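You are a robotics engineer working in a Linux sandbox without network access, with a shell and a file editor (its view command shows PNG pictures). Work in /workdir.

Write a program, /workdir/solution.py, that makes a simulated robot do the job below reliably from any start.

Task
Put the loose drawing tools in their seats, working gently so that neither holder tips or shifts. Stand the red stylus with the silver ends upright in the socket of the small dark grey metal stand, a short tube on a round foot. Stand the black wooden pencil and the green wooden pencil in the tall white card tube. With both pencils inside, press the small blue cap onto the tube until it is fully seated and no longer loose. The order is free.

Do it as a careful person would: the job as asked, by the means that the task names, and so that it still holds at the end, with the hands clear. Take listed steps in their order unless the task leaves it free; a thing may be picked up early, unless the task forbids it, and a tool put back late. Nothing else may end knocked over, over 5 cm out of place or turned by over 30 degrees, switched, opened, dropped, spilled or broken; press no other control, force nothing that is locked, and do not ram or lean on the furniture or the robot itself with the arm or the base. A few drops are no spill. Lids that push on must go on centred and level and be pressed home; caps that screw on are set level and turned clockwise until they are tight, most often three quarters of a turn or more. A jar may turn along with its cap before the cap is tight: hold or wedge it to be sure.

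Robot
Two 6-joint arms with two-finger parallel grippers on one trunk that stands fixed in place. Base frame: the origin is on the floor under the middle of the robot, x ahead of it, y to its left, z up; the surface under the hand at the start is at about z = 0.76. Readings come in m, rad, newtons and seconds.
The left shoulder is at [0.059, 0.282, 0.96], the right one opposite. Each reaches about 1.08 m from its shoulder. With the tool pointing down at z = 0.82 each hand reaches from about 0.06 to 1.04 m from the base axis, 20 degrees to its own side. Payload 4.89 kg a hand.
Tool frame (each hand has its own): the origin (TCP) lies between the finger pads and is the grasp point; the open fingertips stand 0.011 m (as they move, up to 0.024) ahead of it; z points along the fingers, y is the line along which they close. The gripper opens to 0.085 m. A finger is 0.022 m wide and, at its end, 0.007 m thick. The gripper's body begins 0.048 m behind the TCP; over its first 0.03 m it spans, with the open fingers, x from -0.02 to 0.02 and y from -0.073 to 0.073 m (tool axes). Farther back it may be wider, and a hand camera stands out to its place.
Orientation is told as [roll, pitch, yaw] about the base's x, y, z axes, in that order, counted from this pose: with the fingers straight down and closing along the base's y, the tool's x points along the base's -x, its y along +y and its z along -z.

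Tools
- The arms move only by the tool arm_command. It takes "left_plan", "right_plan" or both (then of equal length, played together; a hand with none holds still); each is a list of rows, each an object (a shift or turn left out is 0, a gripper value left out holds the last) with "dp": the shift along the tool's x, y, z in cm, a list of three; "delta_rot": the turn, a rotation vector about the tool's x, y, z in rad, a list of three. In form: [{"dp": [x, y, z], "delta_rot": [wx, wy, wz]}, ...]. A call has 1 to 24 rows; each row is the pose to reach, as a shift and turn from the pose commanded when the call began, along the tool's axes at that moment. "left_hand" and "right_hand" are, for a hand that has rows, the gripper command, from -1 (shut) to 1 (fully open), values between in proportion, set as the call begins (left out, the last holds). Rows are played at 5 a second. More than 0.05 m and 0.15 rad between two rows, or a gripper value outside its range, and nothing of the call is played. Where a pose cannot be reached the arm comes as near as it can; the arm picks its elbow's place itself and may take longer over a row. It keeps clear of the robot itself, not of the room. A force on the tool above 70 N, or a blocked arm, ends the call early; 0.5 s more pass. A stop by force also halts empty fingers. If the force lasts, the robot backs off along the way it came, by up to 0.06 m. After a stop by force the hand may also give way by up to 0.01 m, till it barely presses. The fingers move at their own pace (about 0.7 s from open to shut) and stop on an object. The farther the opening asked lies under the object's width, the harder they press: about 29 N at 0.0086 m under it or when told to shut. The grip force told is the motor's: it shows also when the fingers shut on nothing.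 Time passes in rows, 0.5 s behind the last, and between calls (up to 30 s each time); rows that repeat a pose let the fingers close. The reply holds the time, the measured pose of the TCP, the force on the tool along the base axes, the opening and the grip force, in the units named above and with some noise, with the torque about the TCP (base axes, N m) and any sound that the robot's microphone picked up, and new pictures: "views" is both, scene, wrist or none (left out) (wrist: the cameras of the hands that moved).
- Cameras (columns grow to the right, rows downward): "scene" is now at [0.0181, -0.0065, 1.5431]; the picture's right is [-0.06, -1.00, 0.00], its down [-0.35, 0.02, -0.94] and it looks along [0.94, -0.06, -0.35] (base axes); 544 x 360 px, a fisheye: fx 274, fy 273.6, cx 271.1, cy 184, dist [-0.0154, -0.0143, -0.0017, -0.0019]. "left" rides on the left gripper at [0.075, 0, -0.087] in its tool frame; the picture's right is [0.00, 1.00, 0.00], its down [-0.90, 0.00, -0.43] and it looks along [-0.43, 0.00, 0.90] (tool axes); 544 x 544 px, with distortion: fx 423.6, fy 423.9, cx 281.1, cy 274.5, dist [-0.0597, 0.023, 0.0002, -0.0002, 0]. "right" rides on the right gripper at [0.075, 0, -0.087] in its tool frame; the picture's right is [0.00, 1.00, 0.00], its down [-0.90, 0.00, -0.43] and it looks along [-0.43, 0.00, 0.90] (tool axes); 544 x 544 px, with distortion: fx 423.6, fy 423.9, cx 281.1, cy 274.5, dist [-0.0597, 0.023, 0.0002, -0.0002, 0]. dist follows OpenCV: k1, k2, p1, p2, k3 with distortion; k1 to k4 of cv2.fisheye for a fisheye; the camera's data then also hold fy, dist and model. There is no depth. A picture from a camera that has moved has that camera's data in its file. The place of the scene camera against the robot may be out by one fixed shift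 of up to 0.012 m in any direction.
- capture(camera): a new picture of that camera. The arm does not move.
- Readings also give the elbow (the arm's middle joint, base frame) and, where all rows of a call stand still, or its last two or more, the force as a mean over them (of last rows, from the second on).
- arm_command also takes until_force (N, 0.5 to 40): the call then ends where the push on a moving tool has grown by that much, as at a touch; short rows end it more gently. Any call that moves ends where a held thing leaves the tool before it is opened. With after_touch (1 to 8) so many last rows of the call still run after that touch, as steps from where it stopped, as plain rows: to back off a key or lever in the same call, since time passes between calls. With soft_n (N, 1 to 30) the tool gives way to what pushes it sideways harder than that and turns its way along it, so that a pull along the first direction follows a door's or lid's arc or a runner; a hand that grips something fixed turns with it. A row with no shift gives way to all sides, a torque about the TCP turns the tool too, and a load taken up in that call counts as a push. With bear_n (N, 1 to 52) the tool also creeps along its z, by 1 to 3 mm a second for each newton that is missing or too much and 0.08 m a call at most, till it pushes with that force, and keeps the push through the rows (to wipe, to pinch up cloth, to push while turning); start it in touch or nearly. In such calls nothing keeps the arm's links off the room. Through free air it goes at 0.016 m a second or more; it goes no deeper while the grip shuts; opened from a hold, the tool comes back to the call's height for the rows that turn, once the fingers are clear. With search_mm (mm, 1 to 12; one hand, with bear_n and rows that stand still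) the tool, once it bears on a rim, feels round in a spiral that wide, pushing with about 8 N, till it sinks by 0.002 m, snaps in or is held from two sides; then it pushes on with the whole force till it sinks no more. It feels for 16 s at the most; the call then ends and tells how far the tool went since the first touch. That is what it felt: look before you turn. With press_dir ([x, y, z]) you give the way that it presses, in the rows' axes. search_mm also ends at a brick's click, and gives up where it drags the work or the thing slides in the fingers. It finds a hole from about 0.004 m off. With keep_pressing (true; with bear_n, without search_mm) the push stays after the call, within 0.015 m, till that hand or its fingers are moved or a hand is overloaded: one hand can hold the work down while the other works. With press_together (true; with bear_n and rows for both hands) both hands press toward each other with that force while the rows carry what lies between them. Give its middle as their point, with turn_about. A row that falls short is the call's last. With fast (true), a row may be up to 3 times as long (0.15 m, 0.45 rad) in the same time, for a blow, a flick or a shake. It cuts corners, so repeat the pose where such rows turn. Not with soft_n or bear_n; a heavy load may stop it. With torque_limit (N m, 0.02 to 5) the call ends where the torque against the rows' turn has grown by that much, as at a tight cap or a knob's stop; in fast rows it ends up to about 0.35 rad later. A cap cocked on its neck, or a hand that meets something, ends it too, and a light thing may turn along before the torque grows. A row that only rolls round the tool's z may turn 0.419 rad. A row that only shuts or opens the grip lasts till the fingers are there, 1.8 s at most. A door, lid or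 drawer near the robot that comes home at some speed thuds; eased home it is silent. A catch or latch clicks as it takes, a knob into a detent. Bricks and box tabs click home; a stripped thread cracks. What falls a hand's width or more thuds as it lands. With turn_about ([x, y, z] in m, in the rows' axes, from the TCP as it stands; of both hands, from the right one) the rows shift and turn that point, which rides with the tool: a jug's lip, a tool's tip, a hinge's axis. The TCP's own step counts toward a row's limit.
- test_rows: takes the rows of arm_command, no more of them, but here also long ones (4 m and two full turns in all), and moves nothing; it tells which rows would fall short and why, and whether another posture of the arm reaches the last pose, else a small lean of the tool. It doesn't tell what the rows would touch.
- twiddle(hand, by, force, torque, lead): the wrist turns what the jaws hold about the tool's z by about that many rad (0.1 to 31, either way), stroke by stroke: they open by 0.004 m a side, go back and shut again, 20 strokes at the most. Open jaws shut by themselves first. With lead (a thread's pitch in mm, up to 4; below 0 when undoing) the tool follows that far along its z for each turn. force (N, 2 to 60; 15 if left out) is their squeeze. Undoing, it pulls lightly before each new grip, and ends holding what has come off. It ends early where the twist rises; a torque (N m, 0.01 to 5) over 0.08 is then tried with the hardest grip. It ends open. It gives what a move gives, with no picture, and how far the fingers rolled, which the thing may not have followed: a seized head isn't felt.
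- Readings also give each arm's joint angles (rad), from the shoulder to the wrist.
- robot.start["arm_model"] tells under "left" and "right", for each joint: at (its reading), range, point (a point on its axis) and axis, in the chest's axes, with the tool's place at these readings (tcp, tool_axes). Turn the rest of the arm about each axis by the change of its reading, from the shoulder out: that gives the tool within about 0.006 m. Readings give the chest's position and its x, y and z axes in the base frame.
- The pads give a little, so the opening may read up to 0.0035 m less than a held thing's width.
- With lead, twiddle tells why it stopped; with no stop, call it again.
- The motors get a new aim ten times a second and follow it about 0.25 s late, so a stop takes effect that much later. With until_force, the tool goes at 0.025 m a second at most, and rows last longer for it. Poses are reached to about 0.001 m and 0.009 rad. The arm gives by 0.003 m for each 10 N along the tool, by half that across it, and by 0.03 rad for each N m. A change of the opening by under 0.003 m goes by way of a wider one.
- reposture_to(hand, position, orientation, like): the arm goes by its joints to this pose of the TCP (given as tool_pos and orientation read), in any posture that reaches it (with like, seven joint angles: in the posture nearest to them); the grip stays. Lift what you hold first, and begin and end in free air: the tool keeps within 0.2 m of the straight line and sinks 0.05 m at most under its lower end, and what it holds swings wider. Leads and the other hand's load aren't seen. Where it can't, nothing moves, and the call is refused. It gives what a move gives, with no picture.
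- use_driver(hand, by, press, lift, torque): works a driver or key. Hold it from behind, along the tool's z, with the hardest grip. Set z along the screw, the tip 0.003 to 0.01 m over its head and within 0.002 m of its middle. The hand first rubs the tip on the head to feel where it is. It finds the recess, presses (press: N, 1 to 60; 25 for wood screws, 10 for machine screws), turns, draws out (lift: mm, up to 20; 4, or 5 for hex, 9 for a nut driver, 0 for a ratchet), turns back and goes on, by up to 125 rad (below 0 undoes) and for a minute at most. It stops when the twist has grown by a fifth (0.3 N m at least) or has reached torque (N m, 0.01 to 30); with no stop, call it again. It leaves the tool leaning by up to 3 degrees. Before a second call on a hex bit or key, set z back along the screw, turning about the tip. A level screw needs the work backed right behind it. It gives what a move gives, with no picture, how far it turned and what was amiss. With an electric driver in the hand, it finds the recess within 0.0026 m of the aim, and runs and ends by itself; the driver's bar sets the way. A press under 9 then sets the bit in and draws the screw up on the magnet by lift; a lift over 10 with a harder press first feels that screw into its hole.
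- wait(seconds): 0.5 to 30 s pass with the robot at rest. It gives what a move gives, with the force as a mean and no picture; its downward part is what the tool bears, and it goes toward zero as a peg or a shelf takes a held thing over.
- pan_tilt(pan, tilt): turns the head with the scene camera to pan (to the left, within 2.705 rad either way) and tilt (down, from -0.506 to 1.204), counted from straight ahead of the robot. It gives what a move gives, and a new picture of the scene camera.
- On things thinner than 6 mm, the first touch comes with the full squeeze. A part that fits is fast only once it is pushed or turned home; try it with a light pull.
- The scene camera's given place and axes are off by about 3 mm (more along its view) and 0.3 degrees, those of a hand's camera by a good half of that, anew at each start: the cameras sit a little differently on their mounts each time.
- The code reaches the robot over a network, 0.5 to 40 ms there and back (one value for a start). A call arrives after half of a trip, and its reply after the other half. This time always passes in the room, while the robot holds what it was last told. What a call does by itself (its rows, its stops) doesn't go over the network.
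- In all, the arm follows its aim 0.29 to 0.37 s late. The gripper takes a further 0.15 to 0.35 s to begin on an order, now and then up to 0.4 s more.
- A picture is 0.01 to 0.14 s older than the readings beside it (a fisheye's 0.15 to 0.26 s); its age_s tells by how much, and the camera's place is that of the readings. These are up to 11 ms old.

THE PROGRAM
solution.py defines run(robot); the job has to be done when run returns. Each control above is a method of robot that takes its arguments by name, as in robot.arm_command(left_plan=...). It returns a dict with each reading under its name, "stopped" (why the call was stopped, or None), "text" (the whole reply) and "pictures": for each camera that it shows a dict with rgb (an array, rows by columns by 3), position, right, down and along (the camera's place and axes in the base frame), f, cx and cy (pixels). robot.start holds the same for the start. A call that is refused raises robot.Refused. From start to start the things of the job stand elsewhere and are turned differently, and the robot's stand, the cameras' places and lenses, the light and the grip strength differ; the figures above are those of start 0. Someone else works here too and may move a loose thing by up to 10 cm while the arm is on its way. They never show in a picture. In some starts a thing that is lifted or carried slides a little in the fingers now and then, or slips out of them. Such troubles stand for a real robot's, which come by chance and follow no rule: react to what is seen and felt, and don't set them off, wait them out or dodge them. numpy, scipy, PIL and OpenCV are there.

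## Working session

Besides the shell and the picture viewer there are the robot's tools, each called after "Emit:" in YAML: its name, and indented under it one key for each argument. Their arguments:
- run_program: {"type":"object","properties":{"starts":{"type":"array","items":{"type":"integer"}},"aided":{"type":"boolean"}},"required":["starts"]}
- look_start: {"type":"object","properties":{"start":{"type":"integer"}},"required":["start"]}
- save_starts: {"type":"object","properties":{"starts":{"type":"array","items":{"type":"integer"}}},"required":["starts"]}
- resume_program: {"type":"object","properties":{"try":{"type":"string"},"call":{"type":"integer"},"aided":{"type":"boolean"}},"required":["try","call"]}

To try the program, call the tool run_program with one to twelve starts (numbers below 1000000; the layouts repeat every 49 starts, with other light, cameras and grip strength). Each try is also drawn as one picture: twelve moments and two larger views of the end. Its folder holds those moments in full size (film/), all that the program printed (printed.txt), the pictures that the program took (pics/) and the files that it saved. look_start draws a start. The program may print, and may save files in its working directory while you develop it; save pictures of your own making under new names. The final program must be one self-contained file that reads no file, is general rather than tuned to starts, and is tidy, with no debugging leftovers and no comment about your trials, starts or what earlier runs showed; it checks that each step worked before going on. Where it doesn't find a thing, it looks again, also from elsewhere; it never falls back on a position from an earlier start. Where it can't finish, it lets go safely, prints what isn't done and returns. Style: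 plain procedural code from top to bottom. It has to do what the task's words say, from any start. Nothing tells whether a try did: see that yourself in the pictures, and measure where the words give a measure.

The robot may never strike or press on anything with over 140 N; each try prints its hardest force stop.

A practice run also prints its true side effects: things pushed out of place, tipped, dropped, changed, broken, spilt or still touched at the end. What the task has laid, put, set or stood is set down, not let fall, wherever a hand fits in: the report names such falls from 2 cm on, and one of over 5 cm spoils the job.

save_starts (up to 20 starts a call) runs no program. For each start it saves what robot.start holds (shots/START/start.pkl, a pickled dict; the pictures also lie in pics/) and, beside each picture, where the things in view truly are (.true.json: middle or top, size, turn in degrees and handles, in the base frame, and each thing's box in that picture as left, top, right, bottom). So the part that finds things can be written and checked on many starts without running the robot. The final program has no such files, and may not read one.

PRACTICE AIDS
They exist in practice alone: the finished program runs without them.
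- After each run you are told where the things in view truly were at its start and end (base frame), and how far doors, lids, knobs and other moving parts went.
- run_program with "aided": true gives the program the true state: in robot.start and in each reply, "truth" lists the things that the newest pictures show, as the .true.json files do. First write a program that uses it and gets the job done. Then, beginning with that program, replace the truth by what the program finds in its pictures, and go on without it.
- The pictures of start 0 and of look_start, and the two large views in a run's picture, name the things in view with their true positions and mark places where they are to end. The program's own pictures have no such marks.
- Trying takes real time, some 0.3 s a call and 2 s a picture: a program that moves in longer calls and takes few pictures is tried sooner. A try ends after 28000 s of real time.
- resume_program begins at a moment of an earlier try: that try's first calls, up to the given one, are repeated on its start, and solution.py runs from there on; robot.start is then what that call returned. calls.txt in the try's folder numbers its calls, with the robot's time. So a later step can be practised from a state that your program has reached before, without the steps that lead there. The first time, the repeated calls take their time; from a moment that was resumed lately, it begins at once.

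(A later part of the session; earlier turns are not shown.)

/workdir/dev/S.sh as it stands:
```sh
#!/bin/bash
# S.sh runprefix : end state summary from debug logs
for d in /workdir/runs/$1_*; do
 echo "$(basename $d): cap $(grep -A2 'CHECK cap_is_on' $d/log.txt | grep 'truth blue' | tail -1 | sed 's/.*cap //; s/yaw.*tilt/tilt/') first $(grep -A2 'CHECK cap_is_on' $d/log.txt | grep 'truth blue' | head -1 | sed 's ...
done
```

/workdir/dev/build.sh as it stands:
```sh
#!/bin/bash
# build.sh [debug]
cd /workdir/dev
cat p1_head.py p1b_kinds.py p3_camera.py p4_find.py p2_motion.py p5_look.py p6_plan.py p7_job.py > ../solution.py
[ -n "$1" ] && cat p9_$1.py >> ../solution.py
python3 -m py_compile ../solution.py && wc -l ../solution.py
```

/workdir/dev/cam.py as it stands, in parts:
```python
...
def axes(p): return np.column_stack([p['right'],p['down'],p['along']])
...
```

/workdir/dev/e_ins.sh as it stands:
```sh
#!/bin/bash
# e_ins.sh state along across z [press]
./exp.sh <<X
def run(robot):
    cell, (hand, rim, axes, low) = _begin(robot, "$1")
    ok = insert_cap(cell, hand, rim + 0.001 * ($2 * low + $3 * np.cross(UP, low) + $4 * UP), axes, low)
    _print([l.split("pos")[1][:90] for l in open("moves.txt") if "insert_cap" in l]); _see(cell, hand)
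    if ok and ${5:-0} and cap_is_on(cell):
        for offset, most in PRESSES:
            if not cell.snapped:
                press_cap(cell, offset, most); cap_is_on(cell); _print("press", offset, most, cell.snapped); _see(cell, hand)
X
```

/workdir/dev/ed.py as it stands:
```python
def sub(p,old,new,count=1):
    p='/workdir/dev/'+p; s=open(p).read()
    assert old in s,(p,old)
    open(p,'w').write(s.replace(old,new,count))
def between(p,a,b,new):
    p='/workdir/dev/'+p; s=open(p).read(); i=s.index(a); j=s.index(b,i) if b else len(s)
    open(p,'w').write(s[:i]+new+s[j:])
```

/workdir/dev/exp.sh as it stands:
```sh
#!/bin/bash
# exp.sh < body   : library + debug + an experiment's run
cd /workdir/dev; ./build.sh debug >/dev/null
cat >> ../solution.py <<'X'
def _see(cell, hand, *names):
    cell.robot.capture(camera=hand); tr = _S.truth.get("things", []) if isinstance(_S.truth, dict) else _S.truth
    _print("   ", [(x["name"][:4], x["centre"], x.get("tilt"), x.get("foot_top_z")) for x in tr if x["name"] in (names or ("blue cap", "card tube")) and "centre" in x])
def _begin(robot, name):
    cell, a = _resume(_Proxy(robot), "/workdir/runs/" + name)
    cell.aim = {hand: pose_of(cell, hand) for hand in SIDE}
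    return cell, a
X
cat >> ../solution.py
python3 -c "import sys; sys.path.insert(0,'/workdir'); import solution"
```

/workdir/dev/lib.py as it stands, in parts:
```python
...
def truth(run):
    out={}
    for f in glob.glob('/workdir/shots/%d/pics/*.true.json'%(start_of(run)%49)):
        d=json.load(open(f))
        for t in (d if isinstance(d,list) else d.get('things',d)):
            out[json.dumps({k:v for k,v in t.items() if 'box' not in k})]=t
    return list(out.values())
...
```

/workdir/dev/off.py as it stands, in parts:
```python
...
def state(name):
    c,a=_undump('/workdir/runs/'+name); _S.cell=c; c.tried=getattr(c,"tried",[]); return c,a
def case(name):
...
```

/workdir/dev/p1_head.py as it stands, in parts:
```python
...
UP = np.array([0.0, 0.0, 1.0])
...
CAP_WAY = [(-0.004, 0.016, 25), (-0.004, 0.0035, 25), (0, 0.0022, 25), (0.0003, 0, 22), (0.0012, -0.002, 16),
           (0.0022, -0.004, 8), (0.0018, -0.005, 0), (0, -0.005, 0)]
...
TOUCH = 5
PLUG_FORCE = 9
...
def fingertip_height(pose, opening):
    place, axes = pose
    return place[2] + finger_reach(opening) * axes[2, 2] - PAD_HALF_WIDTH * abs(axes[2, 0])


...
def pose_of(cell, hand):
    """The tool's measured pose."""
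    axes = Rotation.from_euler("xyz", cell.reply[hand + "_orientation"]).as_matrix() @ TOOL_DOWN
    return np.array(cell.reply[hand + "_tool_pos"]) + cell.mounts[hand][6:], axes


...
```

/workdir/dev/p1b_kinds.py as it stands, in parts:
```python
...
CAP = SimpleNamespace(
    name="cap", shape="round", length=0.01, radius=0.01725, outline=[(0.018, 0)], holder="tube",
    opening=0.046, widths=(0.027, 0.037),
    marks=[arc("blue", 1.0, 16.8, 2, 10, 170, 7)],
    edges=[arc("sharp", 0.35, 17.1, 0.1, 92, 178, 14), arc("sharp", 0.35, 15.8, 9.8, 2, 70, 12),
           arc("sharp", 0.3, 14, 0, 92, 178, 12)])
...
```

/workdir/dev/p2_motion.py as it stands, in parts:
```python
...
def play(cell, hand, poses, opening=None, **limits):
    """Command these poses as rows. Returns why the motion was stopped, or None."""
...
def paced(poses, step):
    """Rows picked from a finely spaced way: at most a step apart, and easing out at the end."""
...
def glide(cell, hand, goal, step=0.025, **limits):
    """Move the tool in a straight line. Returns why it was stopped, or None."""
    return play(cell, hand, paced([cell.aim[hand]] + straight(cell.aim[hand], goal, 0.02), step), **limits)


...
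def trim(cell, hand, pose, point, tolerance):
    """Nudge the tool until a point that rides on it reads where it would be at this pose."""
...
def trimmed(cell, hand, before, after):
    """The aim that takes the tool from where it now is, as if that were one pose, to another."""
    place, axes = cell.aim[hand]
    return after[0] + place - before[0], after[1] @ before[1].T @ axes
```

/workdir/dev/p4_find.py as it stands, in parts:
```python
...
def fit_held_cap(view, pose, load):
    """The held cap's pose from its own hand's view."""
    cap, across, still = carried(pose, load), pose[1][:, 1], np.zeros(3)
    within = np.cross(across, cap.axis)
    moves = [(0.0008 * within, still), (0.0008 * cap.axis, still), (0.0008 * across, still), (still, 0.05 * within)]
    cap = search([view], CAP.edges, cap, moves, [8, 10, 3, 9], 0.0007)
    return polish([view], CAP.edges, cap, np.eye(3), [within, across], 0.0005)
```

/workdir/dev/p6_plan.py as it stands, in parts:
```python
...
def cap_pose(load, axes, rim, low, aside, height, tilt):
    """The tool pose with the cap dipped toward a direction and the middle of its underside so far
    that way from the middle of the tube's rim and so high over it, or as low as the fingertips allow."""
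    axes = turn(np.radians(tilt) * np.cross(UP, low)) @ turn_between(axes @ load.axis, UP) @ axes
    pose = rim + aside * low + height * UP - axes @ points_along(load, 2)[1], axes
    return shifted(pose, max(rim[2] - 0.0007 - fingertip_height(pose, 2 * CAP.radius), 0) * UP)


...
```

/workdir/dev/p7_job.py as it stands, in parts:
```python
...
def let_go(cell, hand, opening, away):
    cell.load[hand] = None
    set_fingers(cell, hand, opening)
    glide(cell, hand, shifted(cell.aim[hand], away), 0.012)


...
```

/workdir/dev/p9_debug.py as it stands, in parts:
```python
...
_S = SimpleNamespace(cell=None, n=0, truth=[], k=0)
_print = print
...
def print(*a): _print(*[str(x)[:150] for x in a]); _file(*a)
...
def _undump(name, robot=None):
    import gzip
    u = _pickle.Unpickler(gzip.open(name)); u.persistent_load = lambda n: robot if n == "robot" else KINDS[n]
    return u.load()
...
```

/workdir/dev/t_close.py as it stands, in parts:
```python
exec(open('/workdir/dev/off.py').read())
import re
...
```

Emit:
run_program:
  starts: [49,50,51,52,53,54,55,56,57,58,63,64]
  aided: true

```text
start 49: the program ran to its end; ended at 373 s after 147 calls; force stops 0; side effects: none; picture: runs/043_start49/film.png
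truly, at the start (base frame, m): stylus middle [0.779, 0.188, 0.765], turned 109.0 degrees; stylus stand top [1.018, 0.007, 0.768], turned 140.0 degrees; drawing pencil middle [0.72, 0.373, 0.764], turned 60.0 degrees; pencil tube top [0.716, -0.046, 0.764], turned -65.0 degrees; drawing pencil middle [0.93, 0.269, 0.764], turned 24.0 degrees; card tube middle [0.716, -0.046, 0.86], turned -65.0 degrees; blue cap middle [0.67, -0.2, 0.765], turned -90.0 degrees
truly, at the end (base frame, m): stylus middle [1.021, 0.006, 0.829], turned -59.0 degrees; stylus stand top [1.018, 0.007, 0.768], turned 140.0 degrees; pencil tube top [0.713, -0.047, 0.764], turned -66.0 degrees; card tube middle [0.713, -0.047, 0.86], turned -66.0 degrees
truly, parts that move: trackpad slides from 0 (shut) to 1 (open) mm: -0 at the start, -0 to -0 on the way, -0 at the end; laptop lid turns from 0 (shut) to 105 (open) degrees: 95.7 at the start, 95.7 to 95.7 on the way, 95.7 at the end; space bar slides from 0 (shut) to 1 (open) mm: -0 at the start, -0 to -0 on the way, -0 at the end; left alt key slides from 0 (shut) to 1 (open) mm: -0 at the start, -0 to -0 on the way, -0 at the end; fn key slides from 0 (shut) to 1 (open) mm: -0 at the start, -0 to -0 on the way, -0 at the end; right alt key slides from 0 (shut) to 1 (open) mm: -0 at the start, -0 to -0 on the way, -0 at the end; left ctrl key slides from 0 (shut) to 1 (open) mm: -0 at the start, -0 to -0 on the way, -0 at the end; letter c key slides from 0 (shut) to 1 (open) mm: -0 at the start, -0 to -0 on the way, -0 at the end
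Trouble: the fingers stand 0.0 mm apart: they don't hold the black pencil.
All four things are seated.

start 50: the program ran to its end; ended at 352 s after 135 calls; force stops 0; side effects: none; picture: runs/043_start50/film.png
truly, at the start (base frame, m): stylus middle [0.733, -0.081, 0.765], turned -105.0 degrees; stylus stand top [0.965, 0.13, 0.768], turned 4.0 degrees; drawing pencil middle [0.875, 0.205, 0.764], turned -64.0 degrees; pencil tube top [0.544, -0.41, 0.764], turned -89.0 degrees; drawing pencil middle [0.643, 0.226, 0.764], turned 79.0 degrees; card tube middle [0.544, -0.41, 0.86], turned -89.0 degrees; blue cap middle [0.62, -0.25, 0.765], turned -90.0 degrees; computer mouse middle [0.875, -0.41, 0.779], turned 6.0 degrees
truly, at the end (base frame, m): stylus middle [0.969, 0.129, 0.829], turned -41.0 degrees; stylus stand top [0.965, 0.13, 0.768], turned 3.0 degrees; pencil tube top [0.544, -0.407, 0.764], turned -88.0 degrees; card tube middle [0.544, -0.407, 0.86], turned -88.0 degrees; blue cap middle [0.544, -0.407, 0.957], turned 2.0 degrees
truly, parts that move: trackpad slides from 0 (shut) to 1 (open) mm: -0 at the start, -0 to -0 on the way, -0 at the end; laptop lid turns from 0 (shut) to 105 (open) degrees: 95.7 at the start, 95.7 to 95.7 on the way, 95.7 at the end; left ctrl key slides from 0 (shut) to 1 (open) mm: -0 at the start, -0 to -0 on the way, -0 at the end; fn key slides from 0 (shut) to 1 (open) mm: -0 at the start, -0 to -0 on the way, -0 at the end; left shift key slides from 0 (shut) to 1 (open) mm: -0 at the start, -0 to -0 on the way, -0 at the end; left alt key slides from 0 (shut) to 1 (open) mm: -0 at the start, -0 to -0 on the way, -0 at the end; caps lock key slides from 0 (shut) to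 1 (open) mm: -0 at the start, -0 to -0 on the way, -0 at the end; letter z key slides from 0 (shut) to 1 (open) mm: -0 at the start, -0 to -0 on the way, -0 at the end
All four things are seated.

start 51: the program ran to its end; ended at 404 s after 164 calls; force stops 0; side effects: none; picture: runs/043_start51/film.png
truly, at the start (base frame, m): stylus middle [0.689, -0.01, 0.765], turned 121.0 degrees; stylus stand top [0.955, 0.178, 0.768], turned -13.0 degrees; drawing pencil middle [0.607, 0.202, 0.764], turned -106.0 degrees; pencil tube top [0.923, -0.105, 0.764], turned -67.0 degrees; drawing pencil middle [0.775, 0.237, 0.764], turned -65.0 degrees; card tube middle [0.923, -0.105, 0.86], turned -67.0 degrees; blue cap middle [0.67, -0.25, 0.765], turned -90.0 degrees
truly, at the end (base frame, m): stylus middle [0.956, 0.182, 0.829], turned 90.0 degrees; stylus stand top [0.955, 0.178, 0.768], turned -13.0 degrees; pencil tube top [0.923, -0.106, 0.764], turned -68.0 degrees; card tube middle [0.923, -0.106, 0.86], turned -68.0 degrees
truly, parts that move: trackpad slides from 0 (shut) to 1 (open) mm: -0 at the start, -0 to -0 on the way, -0 at the end; left arrow key slides from 0 (shut) to 1 (open) mm: -0 at the start, -0 to -0 on the way, -0 at the end; right alt key slides from 0 (shut) to 1 (open) mm: -0 at the start, -0 to -0 on the way, -0 at the end; menu key slides from 0 (shut) to 1 (open) mm: -0 at the start, -0 to -0 on the way, -0 at the end; right ctrl key slides from 0 (shut) to 1 (open) mm: -0 at the start, -0 to -0 on the way, -0 at the end; down arrow key slides from 0 (shut) to 1 (open) mm: -0 at the start, -0 to -0 on the way, -0 at the end; space bar slides from 0 (shut) to 1 (open) mm: -0 at the start, -0 to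 -0 on the way, -0 at the end; right arrow key slides from 0 (shut) to 1 (open) mm: -0 at the start, -0 to -0 on the way, -0 at the end
Trouble: the fingers stand 0.0 mm apart: they don't hold the black pencil.
Trouble: the fingers stand 0.0 mm apart: they don't hold the black pencil.
All four things are seated.

start 52: the program ran to its end; ended at 430 s after 169 calls; force stops 0; side effects: none; picture: runs/043_start52/film.png
truly, at the start (base frame, m): stylus middle [0.556, -0.035, 0.765], turned 129.0 degrees; stylus stand top [0.786, 0.003, 0.768], turned 47.0 degrees; drawing pencil middle [0.614, 0.266, 0.764], turned -137.0 degrees; pencil tube top [0.605, -0.298, 0.764], turned 16.0 degrees; drawing pencil middle [0.774, 0.341, 0.764], turned -116.0 degrees; card tube middle [0.605, -0.298, 0.86], turned 16.0 degrees; stylus stand middle [0.786, 0.003, 0.785], turned 47.0 degrees
truly, at the end (base frame, m): stylus middle [0.786, 0.006, 0.829], turned 64.0 degrees; stylus stand top [0.786, 0.003, 0.768], turned 47.0 degrees; pencil tube top [0.605, -0.298, 0.764], turned 16.0 degrees; card tube middle [0.605, -0.298, 0.86], turned 16.0 degrees
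truly, parts that move: trackpad slides from 0 (shut) to 1 (open) mm: -0 at the start, -0 to -0 on the way, -0 at the end; space bar slides from 0 (shut) to 1 (open) mm: -0 at the start, -0 to -0 on the way, -0 at the end; letter v key slides from 0 (shut) to 1 (open) mm: -0 at the start, -0 to -0 on the way, -0 at the end; letter c key slides from 0 (shut) to 1 (open) mm: -0 at the start, -0 to -0 on the way, -0 at the end; letter x key slides from 0 (shut) to 1 (open) mm: -0 at the start, -0 to -0 on the way, -0 at the end; right arrow key slides from 0 (shut) to 1 (open) mm: -0 at the start, -0 to -0 on the way, -0 at the end; laptop lid turns from 0 (shut) to 105 (open) degrees: 95.7 at the start, 95.7 to 95.7 on the way, 95.7 at the end; left alt key slides from 0 (shut) to 1 (open) mm: -0 at the start, -0 to -0 on the way, -0 at the end
Trouble: the left arm was stopped on its way (stopped in row 8 (left hand): the held thing left the tool).
All four things are seated.

start 53: the program ran to its end; ended at 385 s after 152 calls; force stops 0; side effects: none; picture: runs/043_start53/film.png
truly, at the start (base frame, m): stylus middle [0.938, -0.016, 0.765], turned 39.0 degrees; stylus stand top [0.863, 0.227, 0.768], turned -37.0 degrees; drawing pencil middle [0.645, 0.397, 0.764], turned -92.0 degrees; pencil tube top [0.651, -0.416, 0.764], turned -175.0 degrees; drawing pencil middle [0.761, 0.447, 0.764], turned -39.0 degrees; card tube middle [0.651, -0.416, 0.86], turned -175.0 degrees; blue cap middle [0.62, -0.25, 0.765], turned -90.0 degrees
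truly, at the end (base frame, m): stylus middle [0.861, 0.225, 0.829], turned -90.0 degrees; stylus stand top [0.863, 0.227, 0.768], turned -37.0 degrees; pencil tube top [0.651, -0.416, 0.764], turned -173.0 degrees; card tube middle [0.651, -0.416, 0.86], turned -173.0 degrees; blue cap middle [0.651, -0.416, 0.957], turned -106.0 degrees
truly, parts that move: trackpad slides from 0 (shut) to 1 (open) mm: -0 at the start, -0 to -0 on the way, -0 at the end; space bar slides from 0 (shut) to 1 (open) mm: -0 at the start, -0 to -0 on the way, -0 at the end; laptop lid turns from 0 (shut) to 105 (open) degrees: 95.7 at the start, 95.7 to 95.7 on the way, 95.7 at the end; left alt key slides from 0 (shut) to 1 (open) mm: -0 at the start, -0 to -0 on the way, -0 at the end; letter c key slides from 0 (shut) to 1 (open) mm: -0 at the start, -0 to -0 on the way, -0 at the end; letter x key slides from 0 (shut) to 1 (open) mm: -0 at the start, -0 to -0 on the way, -0 at the end; letter v key slides from 0 (shut) to 1 (open) mm: -0 at the start, -0 to -0 on the way, -0 at the end; letter z key slides from 0 (shut) to 1 (open) mm: -0 at the start, -0 to -0 on the way, -0 at the end
All four things are seated.

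start 54: the program ran to its end; ended at 513 s after 202 calls; force stops 0; side effects: none; picture: runs/043_start54/film.png
truly, at the start (base frame, m): stylus middle [0.821, 0.287, 0.765], turned -52.0 degrees; stylus stand top [0.935, -0.063, 0.768], turned -110.0 degrees; drawing pencil middle [0.892, 0.094, 0.764], turned -19.0 degrees; pencil tube top [0.986, -0.273, 0.764], turned -39.0 degrees; drawing pencil middle [0.819, 0.5, 0.764], turned 120.0 degrees; card tube middle [0.986, -0.273, 0.86], turned -39.0 degrees; blue cap middle [0.67, -0.25, 0.765], turned -90.0 degrees
truly, at the end (base frame, m): stylus middle [0.939, -0.064, 0.829], turned -43.0 degrees; stylus stand top [0.935, -0.063, 0.768], turned -110.0 degrees; pencil tube top [0.986, -0.273, 0.764], turned -38.0 degrees; card tube middle [0.986, -0.273, 0.86], turned -38.0 degrees
truly, parts that move: trackpad slides from 0 (shut) to 1 (open) mm: -0 at the start, -0 to -0 on the way, -0 at the end; right shift key slides from 0 (shut) to 1 (open) mm: -0 at the start, -0 to -0 on the way, -0 at the end; slash key slides from 0 (shut) to 1 (open) mm: -0 at the start, -0 to -0 on the way, -0 at the end; enter key slides from 0 (shut) to 1 (open) mm: -0 at the start, -0 to -0 on the way, -0 at the end; full stop key slides from 0 (shut) to 1 (open) mm: -0 at the start, -0 to -0 on the way, -0 at the end; quote key slides from 0 (shut) to 1 (open) mm: -0 at the start, -0 to -0 on the way, -0 at the end; right arrow key slides from 0 (shut) to 1 (open) mm: -0 at the start, -0 to -0 on the way, -0 at the end; down arrow key slides from 0 (shut) to 1 (open) mm: -0 at the start, -0 to -0 on the way, -0 at the end
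All four things are seated.

start 55: the program ran to its end; ended at 409 s after 162 calls; force stops 0; side effects: none; picture: runs/043_start55/film.png
truly, at the start (base frame, m): stylus middle [0.709, 0.074, 0.765], turned -146.0 degrees; stylus stand top [0.816, 0.119, 0.768], turned -179.0 degrees; drawing pencil middle [0.712, 0.233, 0.764], turned 81.0 degrees; pencil tube top [0.603, 0.029, 0.764], turned -47.0 degrees; drawing pencil middle [0.792, 0.256, 0.764], turned -69.0 degrees; card tube middle [0.603, 0.029, 0.86], turned -47.0 degrees; blue cap middle [0.57, -0.2, 0.765], turned -90.0 degrees
truly, at the end (base frame, m): stylus middle [0.812, 0.12, 0.829], turned 170.0 degrees; stylus stand top [0.816, 0.119, 0.768], turned -179.0 degrees; pencil tube top [0.602, 0.028, 0.764], turned -48.0 degrees; card tube middle [0.602, 0.028, 0.86], turned -48.0 degrees
truly, parts that move: trackpad slides from 0 (shut) to 1 (open) mm: -0 at the start, -0 to -0 on the way, -0 at the end; left arrow key slides from 0 (shut) to 1 (open) mm: -0 at the start, -0 to -0 on the way, -0 at the end; down arrow key slides from 0 (shut) to 1 (open) mm: -0 at the start, -0 to -0 on the way, -0 at the end; right arrow key slides from 0 (shut) to 1 (open) mm: -0 at the start, -0 to -0 on the way, -0 at the end; right ctrl key slides from 0 (shut) to 1 (open) mm: -0 at the start, -0 to -0 on the way, -0 at the end; up arrow key slides from 0 (shut) to 1 (open) mm: -0 at the start, -0 to -0 on the way, -0 at the end; right shift key slides from 0 (shut) to 1 (open) mm: -0 at the start, -0 to -0 on the way, -0 at the end; left ctrl key slides from 0 (shut) to 1 (open) mm: -0 at the start, -0 to -0 on the way, -0 at the end
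All four things are seated.

start 56: the program ran to its end; ended at 402 s after 163 calls; force stops 0; side effects: none; picture: runs/043_start56/film.png
truly, at the start (base frame, m): stylus middle [0.723, 0.175, 0.765], turned 99.0 degrees; stylus stand top [0.789, 0.072, 0.768], turned -99.0 degrees; drawing pencil middle [0.611, 0.025, 0.764], turned 110.0 degrees; pencil tube top [0.549, -0.276, 0.764], turned -83.0 degrees; drawing pencil middle [0.593, 0.315, 0.764], turned 124.0 degrees; card tube middle [0.549, -0.276, 0.86], turned -83.0 degrees; blue cap middle [0.62, -0.3, 0.765], turned -90.0 degrees; computer mouse middle [0.875, -0.46, 0.779], turned 6.0 degrees
truly, at the end (base frame, m): stylus middle [0.793, 0.073, 0.829], turned -28.0 degrees; stylus stand top [0.789, 0.073, 0.768], turned -99.0 degrees; pencil tube top [0.546, -0.273, 0.764], turned -84.0 degrees; card tube middle [0.546, -0.273, 0.86], turned -84.0 degrees
truly, parts that move: trackpad slides from 0 (shut) to 1 (open) mm: -0 at the start, -0 to -0 on the way, -0 at the end; space bar slides from 0 (shut) to 1 (open) mm: -0 at the start, -0 to -0 on the way, -0 at the end; left ctrl key slides from 0 (shut) to 1 (open) mm: -0 at the start, -0 to -0 on the way, -0 at the end; fn key slides from 0 (shut) to 1 (open) mm: -0 at the start, -0 to -0 on the way, -0 at the end; left alt key slides from 0 (shut) to 1 (open) mm: -0 at the start, -0 to -0 on the way, -0 at the end; left shift key slides from 0 (shut) to 1 (open) mm: -0 at the start, -0 to -0 on the way, -0 at the end; letter z key slides from 0 (shut) to 1 (open) mm: -0 at the start, -0 to -0 on the way, -0 at the end; caps lock key slides from 0 (shut) to 1 (open) mm: -0 at the start, -0 to -0 on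 the way, -0 at the end
Trouble: the fingers stand 0.0 mm apart: they don't hold the black pencil.
The stylus met something on its way in.
All four things are seated.

start 57: the program ran to its end; ended at 351 s after 141 calls; force stops 0; side effects: none; picture: runs/043_start57/film.png
truly, at the start (base frame, m): stylus middle [0.625, -0.032, 0.765], turned 160.0 degrees; stylus stand top [0.692, 0.112, 0.768], turned -179.0 degrees; drawing pencil middle [0.826, 0.201, 0.764], turned -104.0 degrees; pencil tube top [0.671, -0.401, 0.764], turned -90.0 degrees; drawing pencil middle [0.755, 0.5, 0.764], turned -107.0 degrees; card tube middle [0.671, -0.401, 0.86], turned -90.0 degrees; stylus stand middle [0.692, 0.112, 0.785], turned -179.0 degrees; blue cap middle [0.62, -0.2, 0.765], turned -90.0 degrees
truly, at the end (base frame, m): stylus middle [0.692, 0.115, 0.829], turned 56.0 degrees; stylus stand top [0.692, 0.112, 0.768], turned -179.0 degrees; pencil tube top [0.671, -0.401, 0.764], turned -91.0 degrees; card tube middle [0.671, -0.401, 0.86], turned -91.0 degrees
truly, parts that move: trackpad slides from 0 (shut) to 1 (open) mm: -0 at the start, -0 to -0 on the way, -0 at the end; space bar slides from 0 (shut) to 1 (open) mm: -0 at the start, -0 to -0 on the way, -0 at the end
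All four things are seated.

start 58: the program ran to its end; ended at 514 s after 211 calls; force stops 0; side effects: none; picture: runs/043_start58/film.png
truly, at the start (base frame, m): stylus middle [0.831, 0.119, 0.765], turned 3.0 degrees; stylus stand top [0.712, -0.085, 0.768], turned 164.0 degrees; drawing pencil middle [0.706, 0.349, 0.764], turned 26.0 degrees; pencil tube top [0.889, -0.266, 0.764], turned -141.0 degrees; drawing pencil middle [0.798, 0.245, 0.764], turned 154.0 degrees; card tube middle [0.889, -0.266, 0.86], turned -141.0 degrees; blue cap middle [0.67, -0.25, 0.765], turned -90.0 degrees; stylus stand middle [0.712, -0.085, 0.785], turned 164.0 degrees
truly, at the end (base frame, m): stylus middle [0.716, -0.085, 0.829], turned -13.0 degrees; stylus stand top [0.712, -0.085, 0.768], turned 164.0 degrees; pencil tube top [0.889, -0.266, 0.764], turned -142.0 degrees; card tube middle [0.889, -0.266, 0.86], turned -142.0 degrees
truly, parts that move: trackpad slides from 0 (shut) to 1 (open) mm: -0 at the start, -0 to -0 on the way, -0 at the end; left alt key slides from 0 (shut) to 1 (open) mm: -0 at the start, -0 to -0 on the way, -0 at the end; fn key slides from 0 (shut) to 1 (open) mm: -0 at the start, -0 to -0 on the way, -0 at the end; left ctrl key slides from 0 (shut) to 1 (open) mm: -0 at the start, -0 to -0 on the way, -0 at the end; space bar slides from 0 (shut) to 1 (open) mm: -0 at the start, -0 to -0 on the way, -0 at the end; right alt key slides from 0 (shut) to 1 (open) mm: -0 at the start, -0 to -0 on the way, -0 at the end; letter z key slides from 0 (shut) to 1 (open) mm: -0 at the start, -0 to -0 on the way, -0 at the end; letter x key slides from 0 (shut) to 1 (open) mm: -0 at the start, -0 to -0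 on the way, -0 at the end
Trouble: the fingers stand 0.0 mm apart: they don't hold the black pencil.
All four things are seated.

start 63: the program ran to its end; ended at 341 s after 138 calls; force stops 0; side effects: none; picture: runs/043_start63/film.png
truly, at the start (base frame, m): stylus middle [0.636, -0.015, 0.765], turned 21.0 degrees; stylus stand top [0.915, 0.175, 0.768], turned 90.0 degrees; drawing pencil middle [0.598, 0.48, 0.764], turned -84.0 degrees; pencil tube top [0.879, -0.235, 0.764], turned -167.0 degrees; drawing pencil middle [0.785, 0.467, 0.764], turned -32.0 degrees; card tube middle [0.879, -0.235, 0.86], turned -167.0 degrees; blue cap middle [0.62, -0.2, 0.765], turned -90.0 degrees
truly, at the end (base frame, m): stylus middle [0.919, 0.178, 0.829], turned 25.0 degrees; stylus stand top [0.915, 0.175, 0.768], turned 90.0 degrees; pencil tube top [0.879, -0.235, 0.764], turned -165.0 degrees; card tube middle [0.879, -0.235, 0.86], turned -165.0 degrees
truly, parts that move: right arrow key slides from 0 (shut) to 1 (open) mm: -0 at the start, -0 to -0 on the way, -0 at the end; down arrow key slides from 0 (shut) to 1 (open) mm: -0 at the start, -0 to -0 on the way, -0 at the end; trackpad slides from 0 (shut) to 1 (open) mm: -0 at the start, -0 to -0 on the way, -0 at the end; left arrow key slides from 0 (shut) to 1 (open) mm: -0 at the start, -0 to -0 on the way, -0 at the end; up arrow key slides from 0 (shut) to 1 (open) mm: -0 at the start, -0 to -0 on the way, -0 at the end; right ctrl key slides from 0 (shut) to 1 (open) mm: -0 at the start, -0 to -0 on the way, -0 at the end; right shift key slides from 0 (shut) to 1 (open) mm: -0 at the start, -0 to -0 on the way, -0 at the end; menu key slides from 0 (shut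) to 1 (open) mm: -0 at the start, -0 to -0 on the way, -0 at the end
All four things are seated.

start 64: the program ran to its end; ended at 387 s after 159 calls; force stops 0; side effects: none; picture: runs/043_start64/film.png
truly, at the start (base frame, m): stylus middle [0.633, -0.051, 0.765], turned -145.0 degrees; stylus stand top [0.839, -0.031, 0.768], turned 38.0 degrees; drawing pencil middle [0.634, 0.507, 0.764], turned -162.0 degrees; pencil tube top [0.915, -0.133, 0.764], turned 109.0 degrees; drawing pencil middle [0.885, 0.231, 0.764], turned 118.0 degrees; card tube middle [0.915, -0.133, 0.86], turned 109.0 degrees; blue cap middle [0.62, -0.25, 0.765], turned -90.0 degrees
truly, at the end (base frame, m): stylus middle [0.843, -0.029, 0.829], turned 17.0 degrees; stylus stand top [0.839, -0.031, 0.768], turned 38.0 degrees; pencil tube top [0.915, -0.134, 0.764], turned 107.0 degrees; card tube middle [0.915, -0.134, 0.86], turned 107.0 degrees
truly, parts that move: trackpad slides from 0 (shut) to 1 (open) mm: -0 at the start, -0 to -0 on the way, -0 at the end; left arrow key slides from 0 (shut) to 1 (open) mm: -0 at the start, -0 to -0 on the way, -0 at the end; menu key slides from 0 (shut) to 1 (open) mm: -0 at the start, -0 to -0 on the way, -0 at the end; right alt key slides from 0 (shut) to 1 (open) mm: -0 at the start, -0 to -0 on the way, -0 at the end; right ctrl key slides from 0 (shut) to 1 (open) mm: -0 at the start, -0 to -0 on the way, -0 at the end; down arrow key slides from 0 (shut) to 1 (open) mm: -0 at the start, -0 to -0 on the way, -0 at the end; right arrow key slides from 0 (shut) to 1 (open) mm: -0 at the start, -0 to -0 on the way, -0 at the end; space bar slides from 0 (shut) to 1 (open) mm: -0 at the start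, -0 to -0 on the way, -0 at the end
Trouble: the fingers stand 0.0 mm apart: they don't hold the black pencil.
All four things are seated.
```

```bash
cd /workdir/dev && ./S.sh 043 | sed 's/\[0.952, 0.962\]//; s/043_start//'; python3 /tmp/capstat.py 043 | sed 's/  */ /g'
```

```text
49: cap [0.713, -0.047, 0.957] tilt 0  first  0.961 t 2  presses 1 snapF 11.7  picks 5 surveys 1 capsc 0.64  mouth 0.34 
50: cap [0.544, -0.407, 0.957] tilt 0  first  0.958 t 0  presses 1 snapF 10.6  picks 4 surveys 1 capsc 0.39  mouth 0.36 
51: cap [0.923, -0.106, 0.957] tilt 0  first  0.962 t 0  presses 1 snapF 9.0  picks 6 surveys 1 capsc 0.51  mouth 0.29 
52: cap [0.605, -0.298, 0.957] tilt 0  first  0.958 t 0  presses 1 snapF 9.4  picks 6 surveys 1 capsc 0.55  mouth 0.36 
53: cap [0.651, -0.416, 0.957] tilt 0  first  0.961 t 3  presses 1 snapF 7.6  picks 5 surveys 1 capsc 0.64  mouth 0.47 
54: cap [0.986, -0.273, 0.957] tilt 0  first  0.961 t 2  presses 1 snapF 9.8  picks 7 surveys 1 capsc 0.36  mouth 0.38 
55: cap [0.602, 0.028, 0.957] tilt 0  first  0.962 t 8  presses 1 snapF 10.2  picks 5 surveys 1 capsc 0.68  mouth 0.32 
56: cap [0.546, -0.273, 0.957] tilt 0  first  0.961 t 1  presses 1 snapF 9.5  picks 5 surveys 1 capsc 0.60  mouth 0.49 
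57: cap [0.671, -0.401, 0.957] tilt 0  first  0.961 t 1  presses 1 snapF 10.8  picks 4 surveys 1 capsc 0.50  mouth 0.38 
58: cap [0.888, -0.266, 0.957] tilt 0  first  0.962 t 5  presses 1 snapF 10.5  picks 8 surveys 1 capsc 0.38  mouth 0.39 
63: cap [0.879, -0.235, 0.957] tilt 0  first  0.963 t 1  presses 1 snapF 8.8  picks 4 surveys 1 capsc 0.42  mouth 0.43 
64: cap [0.915, -0.134, 0.957] tilt 0  first  0.958 t 0  presses 1 snapF 9.6  picks 5 surveys 1 capsc 0.38  mouth 0.22 
043_start49 cap err [ 0.3 0.3 -0.8] mouth err [0.1 0. ] load [-0.5 17.7] was [-0.6 16.8] ax 0.03 tilt 0.0 F 3.0 -> 0.961 2.0
043_start50 cap err [ 1. -1.3 0.2] mouth err [ 0.7 -0.8] load [ 5.2 18.9] was [ 5.5 18.2] ax -0.32 tilt 0.0 F 2.6 -> 0.958 0.0
043_start51 cap err [-0.4 -0.2 -0.1] mouth err [-0.7 -0.5] load [ 5.6 17.4] was [ 5.6 17.4] ax -0.33 tilt 0.0 F 3.2 -> 0.962 0.0
043_start52 cap err [ 0.9 0.1 -0.1] mouth err [ 1.1 -0.1] load [ 0.6 16.1] was [ 0.5 16.8] ax 0.03 tilt 0.0 F 2.4 -> 0.958 0.0
043_start53 cap err [ 0.9 0.1 -1.4] mouth err [0.5 0.4] load [-0.5 18.4] was [-0.6 17.6] ax 0.09 tilt 0.0 F 0.1 -> 0.961 3.0
043_start54 cap err [ 1.1 2.3 -0.5] mouth err [0.3 1.6] load [ 5.4 19.2] was [ 5.9 18.5] ax -0.59 tilt 1.0 F 0.0 -> 0.961 2.0
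043_start55 cap err [1.2 0.7 0.4] mouth err [1.1 0.5] load [ 0.7 16.3] was [ 0.1 16.7] ax -0.01 tilt 0.0 F 6.5 -> 0.962 8.0
043_start56 cap err [0.2 0.5 0.8] mouth err [0.2 0.9] load [ 9.5 16.2] was [ 6.1 17.9] ax -0.34 tilt 0.0 F 3.0 -> 0.961 1.0
043_start57 cap err [ 0.6 -1.1 -0.1] mouth err [ 0.2 -0.6] load [-0.6 17.6] was [-0.1 17. ] ax 0.02 tilt 0.0 F 2.0 -> 0.961 1.0
043_start58 cap err [ 2. -0.1 0.1] mouth err [1.9 0.3] load [ 5.8 17.7] was [ 5.7 17.9] ax -0.33 tilt 1.0 F 0.5 -> 0.962 5.0
043_start63 cap err [ 0.6 1.4 -0.6] mouth err [1. 1.2] load [ 2.4 15.6] was [ 0.3 16.7] ax 0.05 tilt 0.0 F 2.9 -> 0.963 1.0
043_start64 cap err [-0.1 -0.2 0.7] mouth err [ 1.1 -0.4] load [ 6.4 17.4] was [ 6.1 18. ] ax -0.29 tilt 1.0 F 0.3 -> 0.958 0.0
```

```bash
cd /workdir/runs; for s in 49 50 56 55; do echo "== $s"; grep -n "truth card tube\|PICK\|let go\|pressed" 043_start$s/log.txt | sed 's/ \+/ /g; s/truth card tube/T/; s/, 0.86\]//; s/\[0.76, 0.96\]//; s/^[0-9]*://; s/ z \[.*//; s/ w 0.*//' | awk '{printf "%s | ", $0} END{print ""}' | cut -c1-1500; done
```

```text
== 49
[30 t=53] PICK black pencil left [0.6788 0.303 0.7849] | [40 t=104] PICK black pencil left [0.6709 0.2985 0.7849] |  T [0.716, -0.046 yaw -65.0 tilt 0  | [56 t=147] let go at [ 0.7022 -0.0335 0.9736] F [0.3, 0.4, -0.3] | [63 t=165] PICK green pencil left [0.8562 0.2362 0.7849] |  T [0.716, -0.046 yaw -65.0 tilt 0  | [81 t=217] let go at [ 0.709 -0.0362 0.9732] F [0.4, 0.6, 0.0] | [88 t=236] PICK cap right [ 0.6699 -0.2013 0.7871] |  T [0.716, -0.046 yaw -65.0 tilt 0  | [102 t=276] let go at [ 0.7154 -0.0448 0.9829] F [0.3, -0.4, 3.0] |  T [0.713, -0.047 yaw -66.0 tilt 0  | [120 t=309] pressed (0, 0) 17 True |  T [0.713, -0.047 yaw -66.0 tilt 0  | [122 t=312] PICK stylus left [0.7761 0.2017 0.7856] | [138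 t=351] let go at [1.0036 0.0189 0.847 ] F [0.8, 0.5, 1.2] | 
== 50
[30 t=52] PICK black pencil left [0.8408 0.2771 0.7849] |  T [0.544, -0.41 yaw -89.0 tilt 0  | [46 t=128] let go at [ 0.5397 -0.3911 0.9737] F [0.0, 0.9, 0.0] | [53 t=149] PICK green pencil left [0.627 0.1469 0.7849] |  T [0.544, -0.41 yaw -89.0 tilt 0  | [69 t=193] let go at [ 0.5322 -0.3929 0.9733] F [0.4, 0.5, 0.5] | [76 t=214] PICK cap right [ 0.621 -0.2509 0.7885] |  T [0.544, -0.41 yaw -89.0 tilt 0  | [91 t=257] let go at [ 0.5453 -0.4091 0.9848] F [-0.5, -0.1, 2.6] |  T [0.544, -0.407 yaw -88.0 tilt 0  | [109 t=288] pressed (0, 0) 17 True |  T [0.544, -0.407 yaw -88.0 tilt 0  | [111 t=290] PICK stylus left [ 0.7269 -0.0946 0.7856] | [126 t=330] let go at [0.9561 0.1469 0.8441] F [-0.2, -1.3, 4.2] | 
== 56
[30 t=53] PICK black pencil left [ 0.6401 -0.0498 0.7849] | [44 t=116] PICK black pencil left [ 0.7153 -0.0969 0.7849] |  T [0.549, -0.276 yaw -83.0 tilt 0  | [60 t=163] let go at [ 0.5442 -0.2547 0.9723] F [0.0, 1.0, 0.1] | [67 t=182] PICK green pencil left [0.6389 0.248 0.7849] |  T [0.549, -0.276 yaw -83.0 tilt 0  | [84 t=229] let go at [ 0.5369 -0.2494 0.9725] F [-0.2, -0.3, 0.4] | [91 t=247] PICK cap right [ 0.6206 -0.3006 0.7885] |  T [0.549, -0.276 yaw -83.0 tilt 0  | [111 t=296] let go at [ 0.5521 -0.2776 0.985 ] F [0.5, -0.7, 3.0] |  T [0.545, -0.273 yaw -84.0 tilt 0  | [127 t=326] pressed (0, 0) 17 True |  T [0.546, -0.273 yaw -84.0 tilt 0  | [129 t=329] PICK stylus left [0.7243 0.19 0.7856] | [152 t=378] let go at [0.7778 0.0925 0.8445] F [0.3, -0.6, 0.6] | 
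== 55
[30 t=52] PICK black pencil left [0.7001 0.1531 0.7849] |  T [0.603, 0.029 yaw -47.0 tilt 0  | [46 t=127] let go at [0.5912 0.0449 0.9733] F [-0.6, -0.4, 0.2] | [53 t=144] PICK green pencil left [0.7637 0.3308 0.7849] |  T [0.603, 0.029 yaw -47.0 tilt 0  | [70 t=195] let go at [0.5979 0.0474 0.9724] F [0.7, 0.6, 0.8] | [77 t=212] PICK cap right [ 0.5714 -0.2003 0.7871] |  T [0.603, 0.029 yaw -47.0 tilt 0  | [92 t=251] let go at [0.6031 0.0317 0.984 ] F [-0.7, -0.5, 6.5] |  T [0.602, 0.028 yaw -47.0 tilt 0  | [115 t=289] pressed (0, 0) 17 True |  T [0.602, 0.028 yaw -48.0 tilt 0  | [117 t=292] PICK stylus left [0.7065 0.0739 0.7849] | [130 t=331] let go at [ 0.7353 -0.1011 0.7847] F [-0.1, 0.4, 0.1] | [135 t=340] PICK stylus right [ 0.7256 -0.1093 0.7856] | [154 t=389] let go at [0.8048 0.1023 0.8436] F [0.1, -0.3, 1.3] | 
```

```bash
cd /workdir/dev; cat off.py | head -30; cat > /tmp/shift.py <<'X'
import sys,glob,re
exec(open('/workdir/dev/off.py').read())
num=r'[-+]?\d*\.?\d+'
for d in sorted(glob.glob('/workdir/runs/'+sys.argv[1]+'_*')):
    fs=glob.glob(d+'/state_*_insert.gz')
    if not fs: continue
    cell,(hand,rim,axes,low)=_undump(fs[-1])
    L=open(d+'/log.txt').read().split('\n'); i=max(k for k,l in enumerate(L) if 'held cap' in l)
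    T=[np.array([float(x) for x in re.findall(num,l)][:4]) for l in L[i:] if 'truth card tube' in l]
    s=1000*(T[1]-T[0])[:2]; ac=np.cross(UP,low)[:2]
    g=next(l for l in L[i:] if 'let go' in l)
    tr=[float(x) for x in re.findall(num,next(l for l in L[i:] if 'truth blue' in l))]
    load=cell.load[hand]
    print(d[14:], 'shift along %.1f across %.1f'%(s@low[:2],s@ac),'end',np.round(1000*(T[-1]-T[0])[:2]),'load ax',np.round(load.axis,2),'true tilt',tr[4],'low.x %.0f'%(low@axes[:,0]), g[g.index('F'):][:22])
X
python3 /tmp/shift.py 043
```

```text
import sys; sys.path.insert(0,'/workdir')
import subprocess; src=''.join(open('/workdir/dev/%s.py'%n).read() for n in 'p1_head p1b_kinds p3_camera p4_find p2_motion p5_look p6_plan p7_job p9_debug'.split())
import os; os.makedirs('/tmp/off',exist_ok=True); os.chdir('/tmp/off')
exec(compile(src,'sol','exec'))
undump=_undump; show=_show; crop=_crop; print=_print
def state(name):
    c,a=_undump('/workdir/runs/'+name); _S.cell=c; c.tried=getattr(c,"tried",[]); return c,a
def case(name):
    vs,a,tr=_undump(name if name[0]=='/' else '/workdir/runs/'+name)
    for v in vs: v.colours=v.colours.astype(np.float32)
    return vs,a,(tr.get('things',[]) if isinstance(tr,dict) else tr)
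import glob, json
def load_pic(path):
    d=json.load(open(path[:-4]+'.json')); d['rgb']=cv2.imread(path)[...,::-1].copy(); return d
def first_state(run):
    f=min(glob.glob('/workdir/runs/%s/state_*.gz'%run),key=lambda f:int(f.split('state_')[1].split('_')[0])); return state(f[14:])[0]
def view_of(cell,f,opening=0.085):
    h='left' if 'left' in os.path.basename(f) else 'right'
    return make_view(load_pic(f),h,opening,cell.mounts[h],cell.wood[h])
def svy(run,k=0):
    cell=first_state(run)
    fs=[f for f in sorted(glob.glob('/workdir/runs/%s/pics/*.png'%run)) if not os.path.basename(f).startswith('000') and 'scene' not in f][14*k:14*k+14]
    return cell,[view_of(cell,f) for f in fs]
def pic_at(run,n):
    caps=[int(l.split()[0]) for l in open('/workdir/runs/%s/calls.txt'%run) if 'capture' in l]
    fs=[f for f in sorted(glob.glob('/workdir/runs/%s/pics/*.png'%run)) if not os.path.basename(f).startswith('000')]
    return fs[caps.index(n)]
043_start49 shift along 3.2 across 0.2 end [-3. -1.] load ax [ 0.03 -0.01 -1.  ] true tilt 0.0 low.x 1 F [0.3, -0.4, 3.0] w 0
043_start50 shift along 2.1 across -2.1 end [0. 3.] load ax [-0.32 -0.01 -0.95] true tilt 0.0 low.x 1 F [-0.5, -0.1, 2.6] w 
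043_start51 shift along 0.3 across 1.0 end [ 0. -1.] load ax [-0.33 -0.01 -0.94] true tilt 0.0 low.x 1 F [0.4, 0.3, 3.2] w 0.
043_start52 shift along 0.0 across 0.0 end [0. 0.] load ax [ 0.03 -0.   -1.  ] true tilt 0.0 low.x 1 F [0.1, 0.1, 2.4] w 0.
043_start53 shift along 0.0 across 0.0 end [0. 0.] load ax [ 0.09 -0.   -1.  ] true tilt 0.0 low.x 1 F [-0.1, 0.1, 0.1] w 0
043_start54 shift along 0.0 across 0.0 end [0. 0.] load ax [-0.59  0.01 -0.81] true tilt 1.0 low.x 1 F [-0.2, -0.5, 0.0] w 
043_start55 shift along 1.4 across 0.4 end [-1. -1.] load ax [-0.01 -0.03 -1.  ] true tilt 0.0 low.x 1 F [-0.7, -0.5, 6.5] w 
043_start56 shift along 5.0 across -0.6 end [-3.  3.] load ax [-0.34 -0.   -0.94] true tilt 0.0 low.x 1 F [0.5, -0.7, 3.0] w 0
043_start57 shift along 0.7 across 1.2 end [0. 0.] load ax [ 0.02 -0.02 -1.  ] true tilt 0.0 low.x 1 F [0.5, 0.3, 2.0] w 0.
043_start58 shift along 0.0 across 0.0 end [0. 0.] load ax [-0.33 -0.02 -0.94] true tilt 1.0 low.x 1 F [-0.5, -1.2, 0.5] w 
043_start63 shift along 0.0 across 0.0 end [0. 0.] load ax [ 0.05 -0.03 -1.  ] true tilt 0.0 low.x 1 F [0.2, 0.4, 2.9] w 0.
043_start64 shift along 0.0 across 0.0 end [ 0. -1.] load ax [-0.29 -0.   -0.96] true tilt 1.0 low.x 1 F [0.6, 1.0, 0.3] w 0.
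```

```bash
cd /workdir/dev; ls ../runs/043_start56/state*ins* ../runs/043_start49/state*ins* ../runs/043_start50/state*ins*; grep "^10[5-9] \|^11[0-5] " ../runs/043_start56/moves.txt | cut -c1-130; cat > e_tr.sh <<'EOF'
#!/bin/bash
# e_tr.sh state  "python lines before"
./exp.sh <<X
$2
def _short(cell, hand):
    cell.robot.capture(camera=hand); tr = _S.truth.get("things", []) if isinstance(_S.truth, dict) else _S.truth
    return [(x["name"][:4], x["centre"], x.get("tilt")) for x in tr if x["name"] in ("blue cap", "card tube") and "centre" in x]
def run(robot):
    cell, (hand, rim, axes, low) = _begin(robot, "$1")
    load = cell.load[hand]
    high, dipped, *steps = (cap_pose(load, axes, rim, low, *step) for step in CAP_WAY)
    glide(cell, hand, high, 0.008)
    trim(cell, hand, high, load.point, 0.0008)
    glide(cell, hand, trimmed(cell, hand, high, dipped), 0.002, until_force=TOUCH)
    trim(cell, hand, dipped, load.point, 0.0008)
    _print("low", np.round(low, 2))
    for w, step in zip(CAP_WAY[2:], [trimmed(cell, hand, dipped, step) for step in steps]):
        s = play(cell, hand, paced([cell.aim[hand], step], 0.0014), until_force=PLUG_FORCE)
        _print(w, "S" if s else "", cell.reply[hand + "_force"][2], "tips %.1f" % (1000 * (fingertip_height(pose_of(cell, hand), 0.0345) - 0.96)), _short(cell, hand))
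    let_go(cell, hand, CAP.opening, 0.03 * UP); _print(_short(cell, hand))
X
EOF
chmod +x e_tr.sh; ./e_tr.sh $(cd ../runs; ls 043_start56/state*ins*)
```

```text
../runs/043_start49/state_99_insert.gz
../runs/043_start50/state_87_insert.gz
../runs/043_start56/state_106_insert.gz
105 right 34 pos [ 0.5728 -0.2876  1.0382] err [ 1.3 -0.  -0.7] rot 0.010 F [-0.4, 0.4, 0.1] w 0.034  travel
107 right 10 pos [ 0.5442 -0.2723  1.0012] err [-0.6  0.8 -2. ] rot 0.008 F [0.3, -0.1, 0.3] w 0.034  glide
108 right 1 pos [ 0.5446 -0.2733  1.0039] err [-0.7  0.5 -0.8] rot 0.009 F [-0.3, 0.5, 0.0] w 0.034  trim
109 right 7 pos [ 0.5459 -0.2739  0.9905] err [ 0.6 -0.1 -1.7] rot 0.009 F [0.2, -0.6, 0.6] w 0.034  glide
110 right 1 pos [ 0.5455 -0.2731  0.9904] err [ 1.   0.2 -2. ] rot 0.009 F [-0.3, -0.2, -0.5] w 0.034  trim
111 right 20 pos [ 0.5521 -0.2776  0.985 ] err [ 0.4 -0.2 -1.2] rot 0.006 F [0.5, -0.7, 3.0] w 0.034  insert_cap
112 right 5 pos [ 0.5519 -0.2777  0.9845] err [ 0.2 -0.3 -1.7] rot 0.006 F [0.2, 0.4, -0.2] w 0.046  set_fingers
113 right 1 pos [ 0.5519 -0.2777  0.9844] err [ 0.2 -0.3 -1.8] rot 0.006 F [-1.0, 0.5, -0.2] w 0.046  set_fingers
114 right 6 pos [ 0.5526 -0.2782  1.0146] err [ 0.9 -0.8 -1.6] rot 0.006 F [0.4, 1.3, -0.9] w 0.046  glide
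115 right 13 pos [ 0.5661 -0.3054  1.0258] err [-0.4 -0.4 -1. ] rot 0.010 F [-0.1, -0.3, -0.4] w 0.0852  travel
```

Emit:
resume_program:
  try: "043_start56"
  call: 106
  aided: true

```text
start 56: the program ran to its end; ended at 305 s after 21 calls; force stops 0; side effects: none; picture: runs/044_start56/film.png
truly, at the start (base frame, m): stylus middle [0.723, 0.175, 0.765], turned 99.0 degrees; stylus stand top [0.789, 0.072, 0.768], turned -99.0 degrees; drawing pencil middle [0.611, 0.025, 0.764], turned 110.0 degrees; pencil tube top [0.549, -0.276, 0.764], turned -83.0 degrees; drawing pencil middle [0.593, 0.315, 0.764], turned 124.0 degrees; card tube middle [0.549, -0.276, 0.86], turned -83.0 degrees; blue cap middle [0.62, -0.3, 0.765], turned -90.0 degrees; computer mouse middle [0.875, -0.46, 0.779], turned 6.0 degrees
truly, at the end (base frame, m): stylus middle [0.723, 0.175, 0.765], turned 99.0 degrees; stylus stand top [0.789, 0.072, 0.768], turned -99.0 degrees; drawing pencil middle [0.55, -0.269, 0.85], turned -102.0 degrees; pencil tube top [0.547, -0.276, 0.764], turned -86.0 degrees; drawing pencil middle [0.542, -0.278, 0.85], turned 94.0 degrees; card tube middle [0.547, -0.276, 0.86], turned -86.0 degrees; blue cap middle [0.547, -0.276, 0.958], turned 121.0 degrees; computer mouse middle [0.875, -0.46, 0.779], turned 6.0 degrees
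truly, parts that move: trackpad slides from 0 (shut) to 1 (open) mm: -0 at the start, -0 to -0 on the way, -0 at the end; left ctrl key slides from 0 (shut) to 1 (open) mm: -0 at the start, -0 to -0 on the way, -0 at the end; fn key slides from 0 (shut) to 1 (open) mm: -0 at the start, -0 to -0 on the way, -0 at the end; left alt key slides from 0 (shut) to 1 (open) mm: -0 at the start, -0 to -0 on the way, -0 at the end; space bar slides from 0 (shut) to 1 (open) mm: -0 at the start, -0 to -0 on the way, -0 at the end; left shift key slides from 0 (shut) to 1 (open) mm: -0 at the start, -0 to -0 on the way, -0 at the end; letter z key slides from 0 (shut) to 1 (open) mm: -0 at the start, -0 to -0 on the way, -0 at the end; letter x key slides from 0 (shut) to 1 (open) mm: -0 at the start, -0 to -0 on the way, -0 at the end
low [-0.87  0.5  -0.  ]
(0, 0.0022, 25)  -0.1 tips 6.2 [('card', [0.549, -0.276, 0.86], 0), ('blue', [0.549, -0.276, 0.969], 24)]
(0.0003, 0, 22)  -0.1 tips 4.0 [('card', [0.549, -0.276, 0.86], 0), ('blue', [0.548, -0.275, 0.966], 22)]
(0.0012, -0.002, 16)  0.2 tips 2.0 [('card', [0.549, -0.277, 0.86], 0), ('blue', [0.548, -0.277, 0.964], 16)]
(0.0022, -0.004, 8)  1.7 tips 0.7 [('card', [0.548, -0.276, 0.86], 0), ('blue', [0.547, -0.276, 0.963], 8)]
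(0.0018, -0.005, 0)  -0.3 tips 1.1 [('card', [0.546, -0.275, 0.861], 2), ('blue', [0.549, -0.276, 0.963], 0)]
(0, -0.005, 0)  -0.7 tips 0.3 [('card', [0.549, -0.276, 0.86], 1), ('blue', [0.55, -0.277, 0.962], 0)]
[('card', [0.547, -0.276, 0.86], 0), ('blue', [0.547, -0.276, 0.958], 0)]
```

```bash
cd /workdir/dev && cat > /tmp/e1.py <<'X'
from ed import *
between('p1_head.py','CAP_WAY = [','\n\n# Presses','''CAP_WAY = [(-0.004, 0.016, 25), (-0.004, 0.0035, 25), (-0.0005, 0.0022, 25), (-0.0003, 0, 22), (0.0005, -0.0018, 16),
           (0.0012, -0.0022, 8), (0.0008, -0.003, 3), (0, -0.0055, 0)]''')
X
PYTHONPATH=. python3 /tmp/e1.py; ./e_ins.sh 043_start56/state_106_insert.gz 0 0 0
```

```text
(no output)
```

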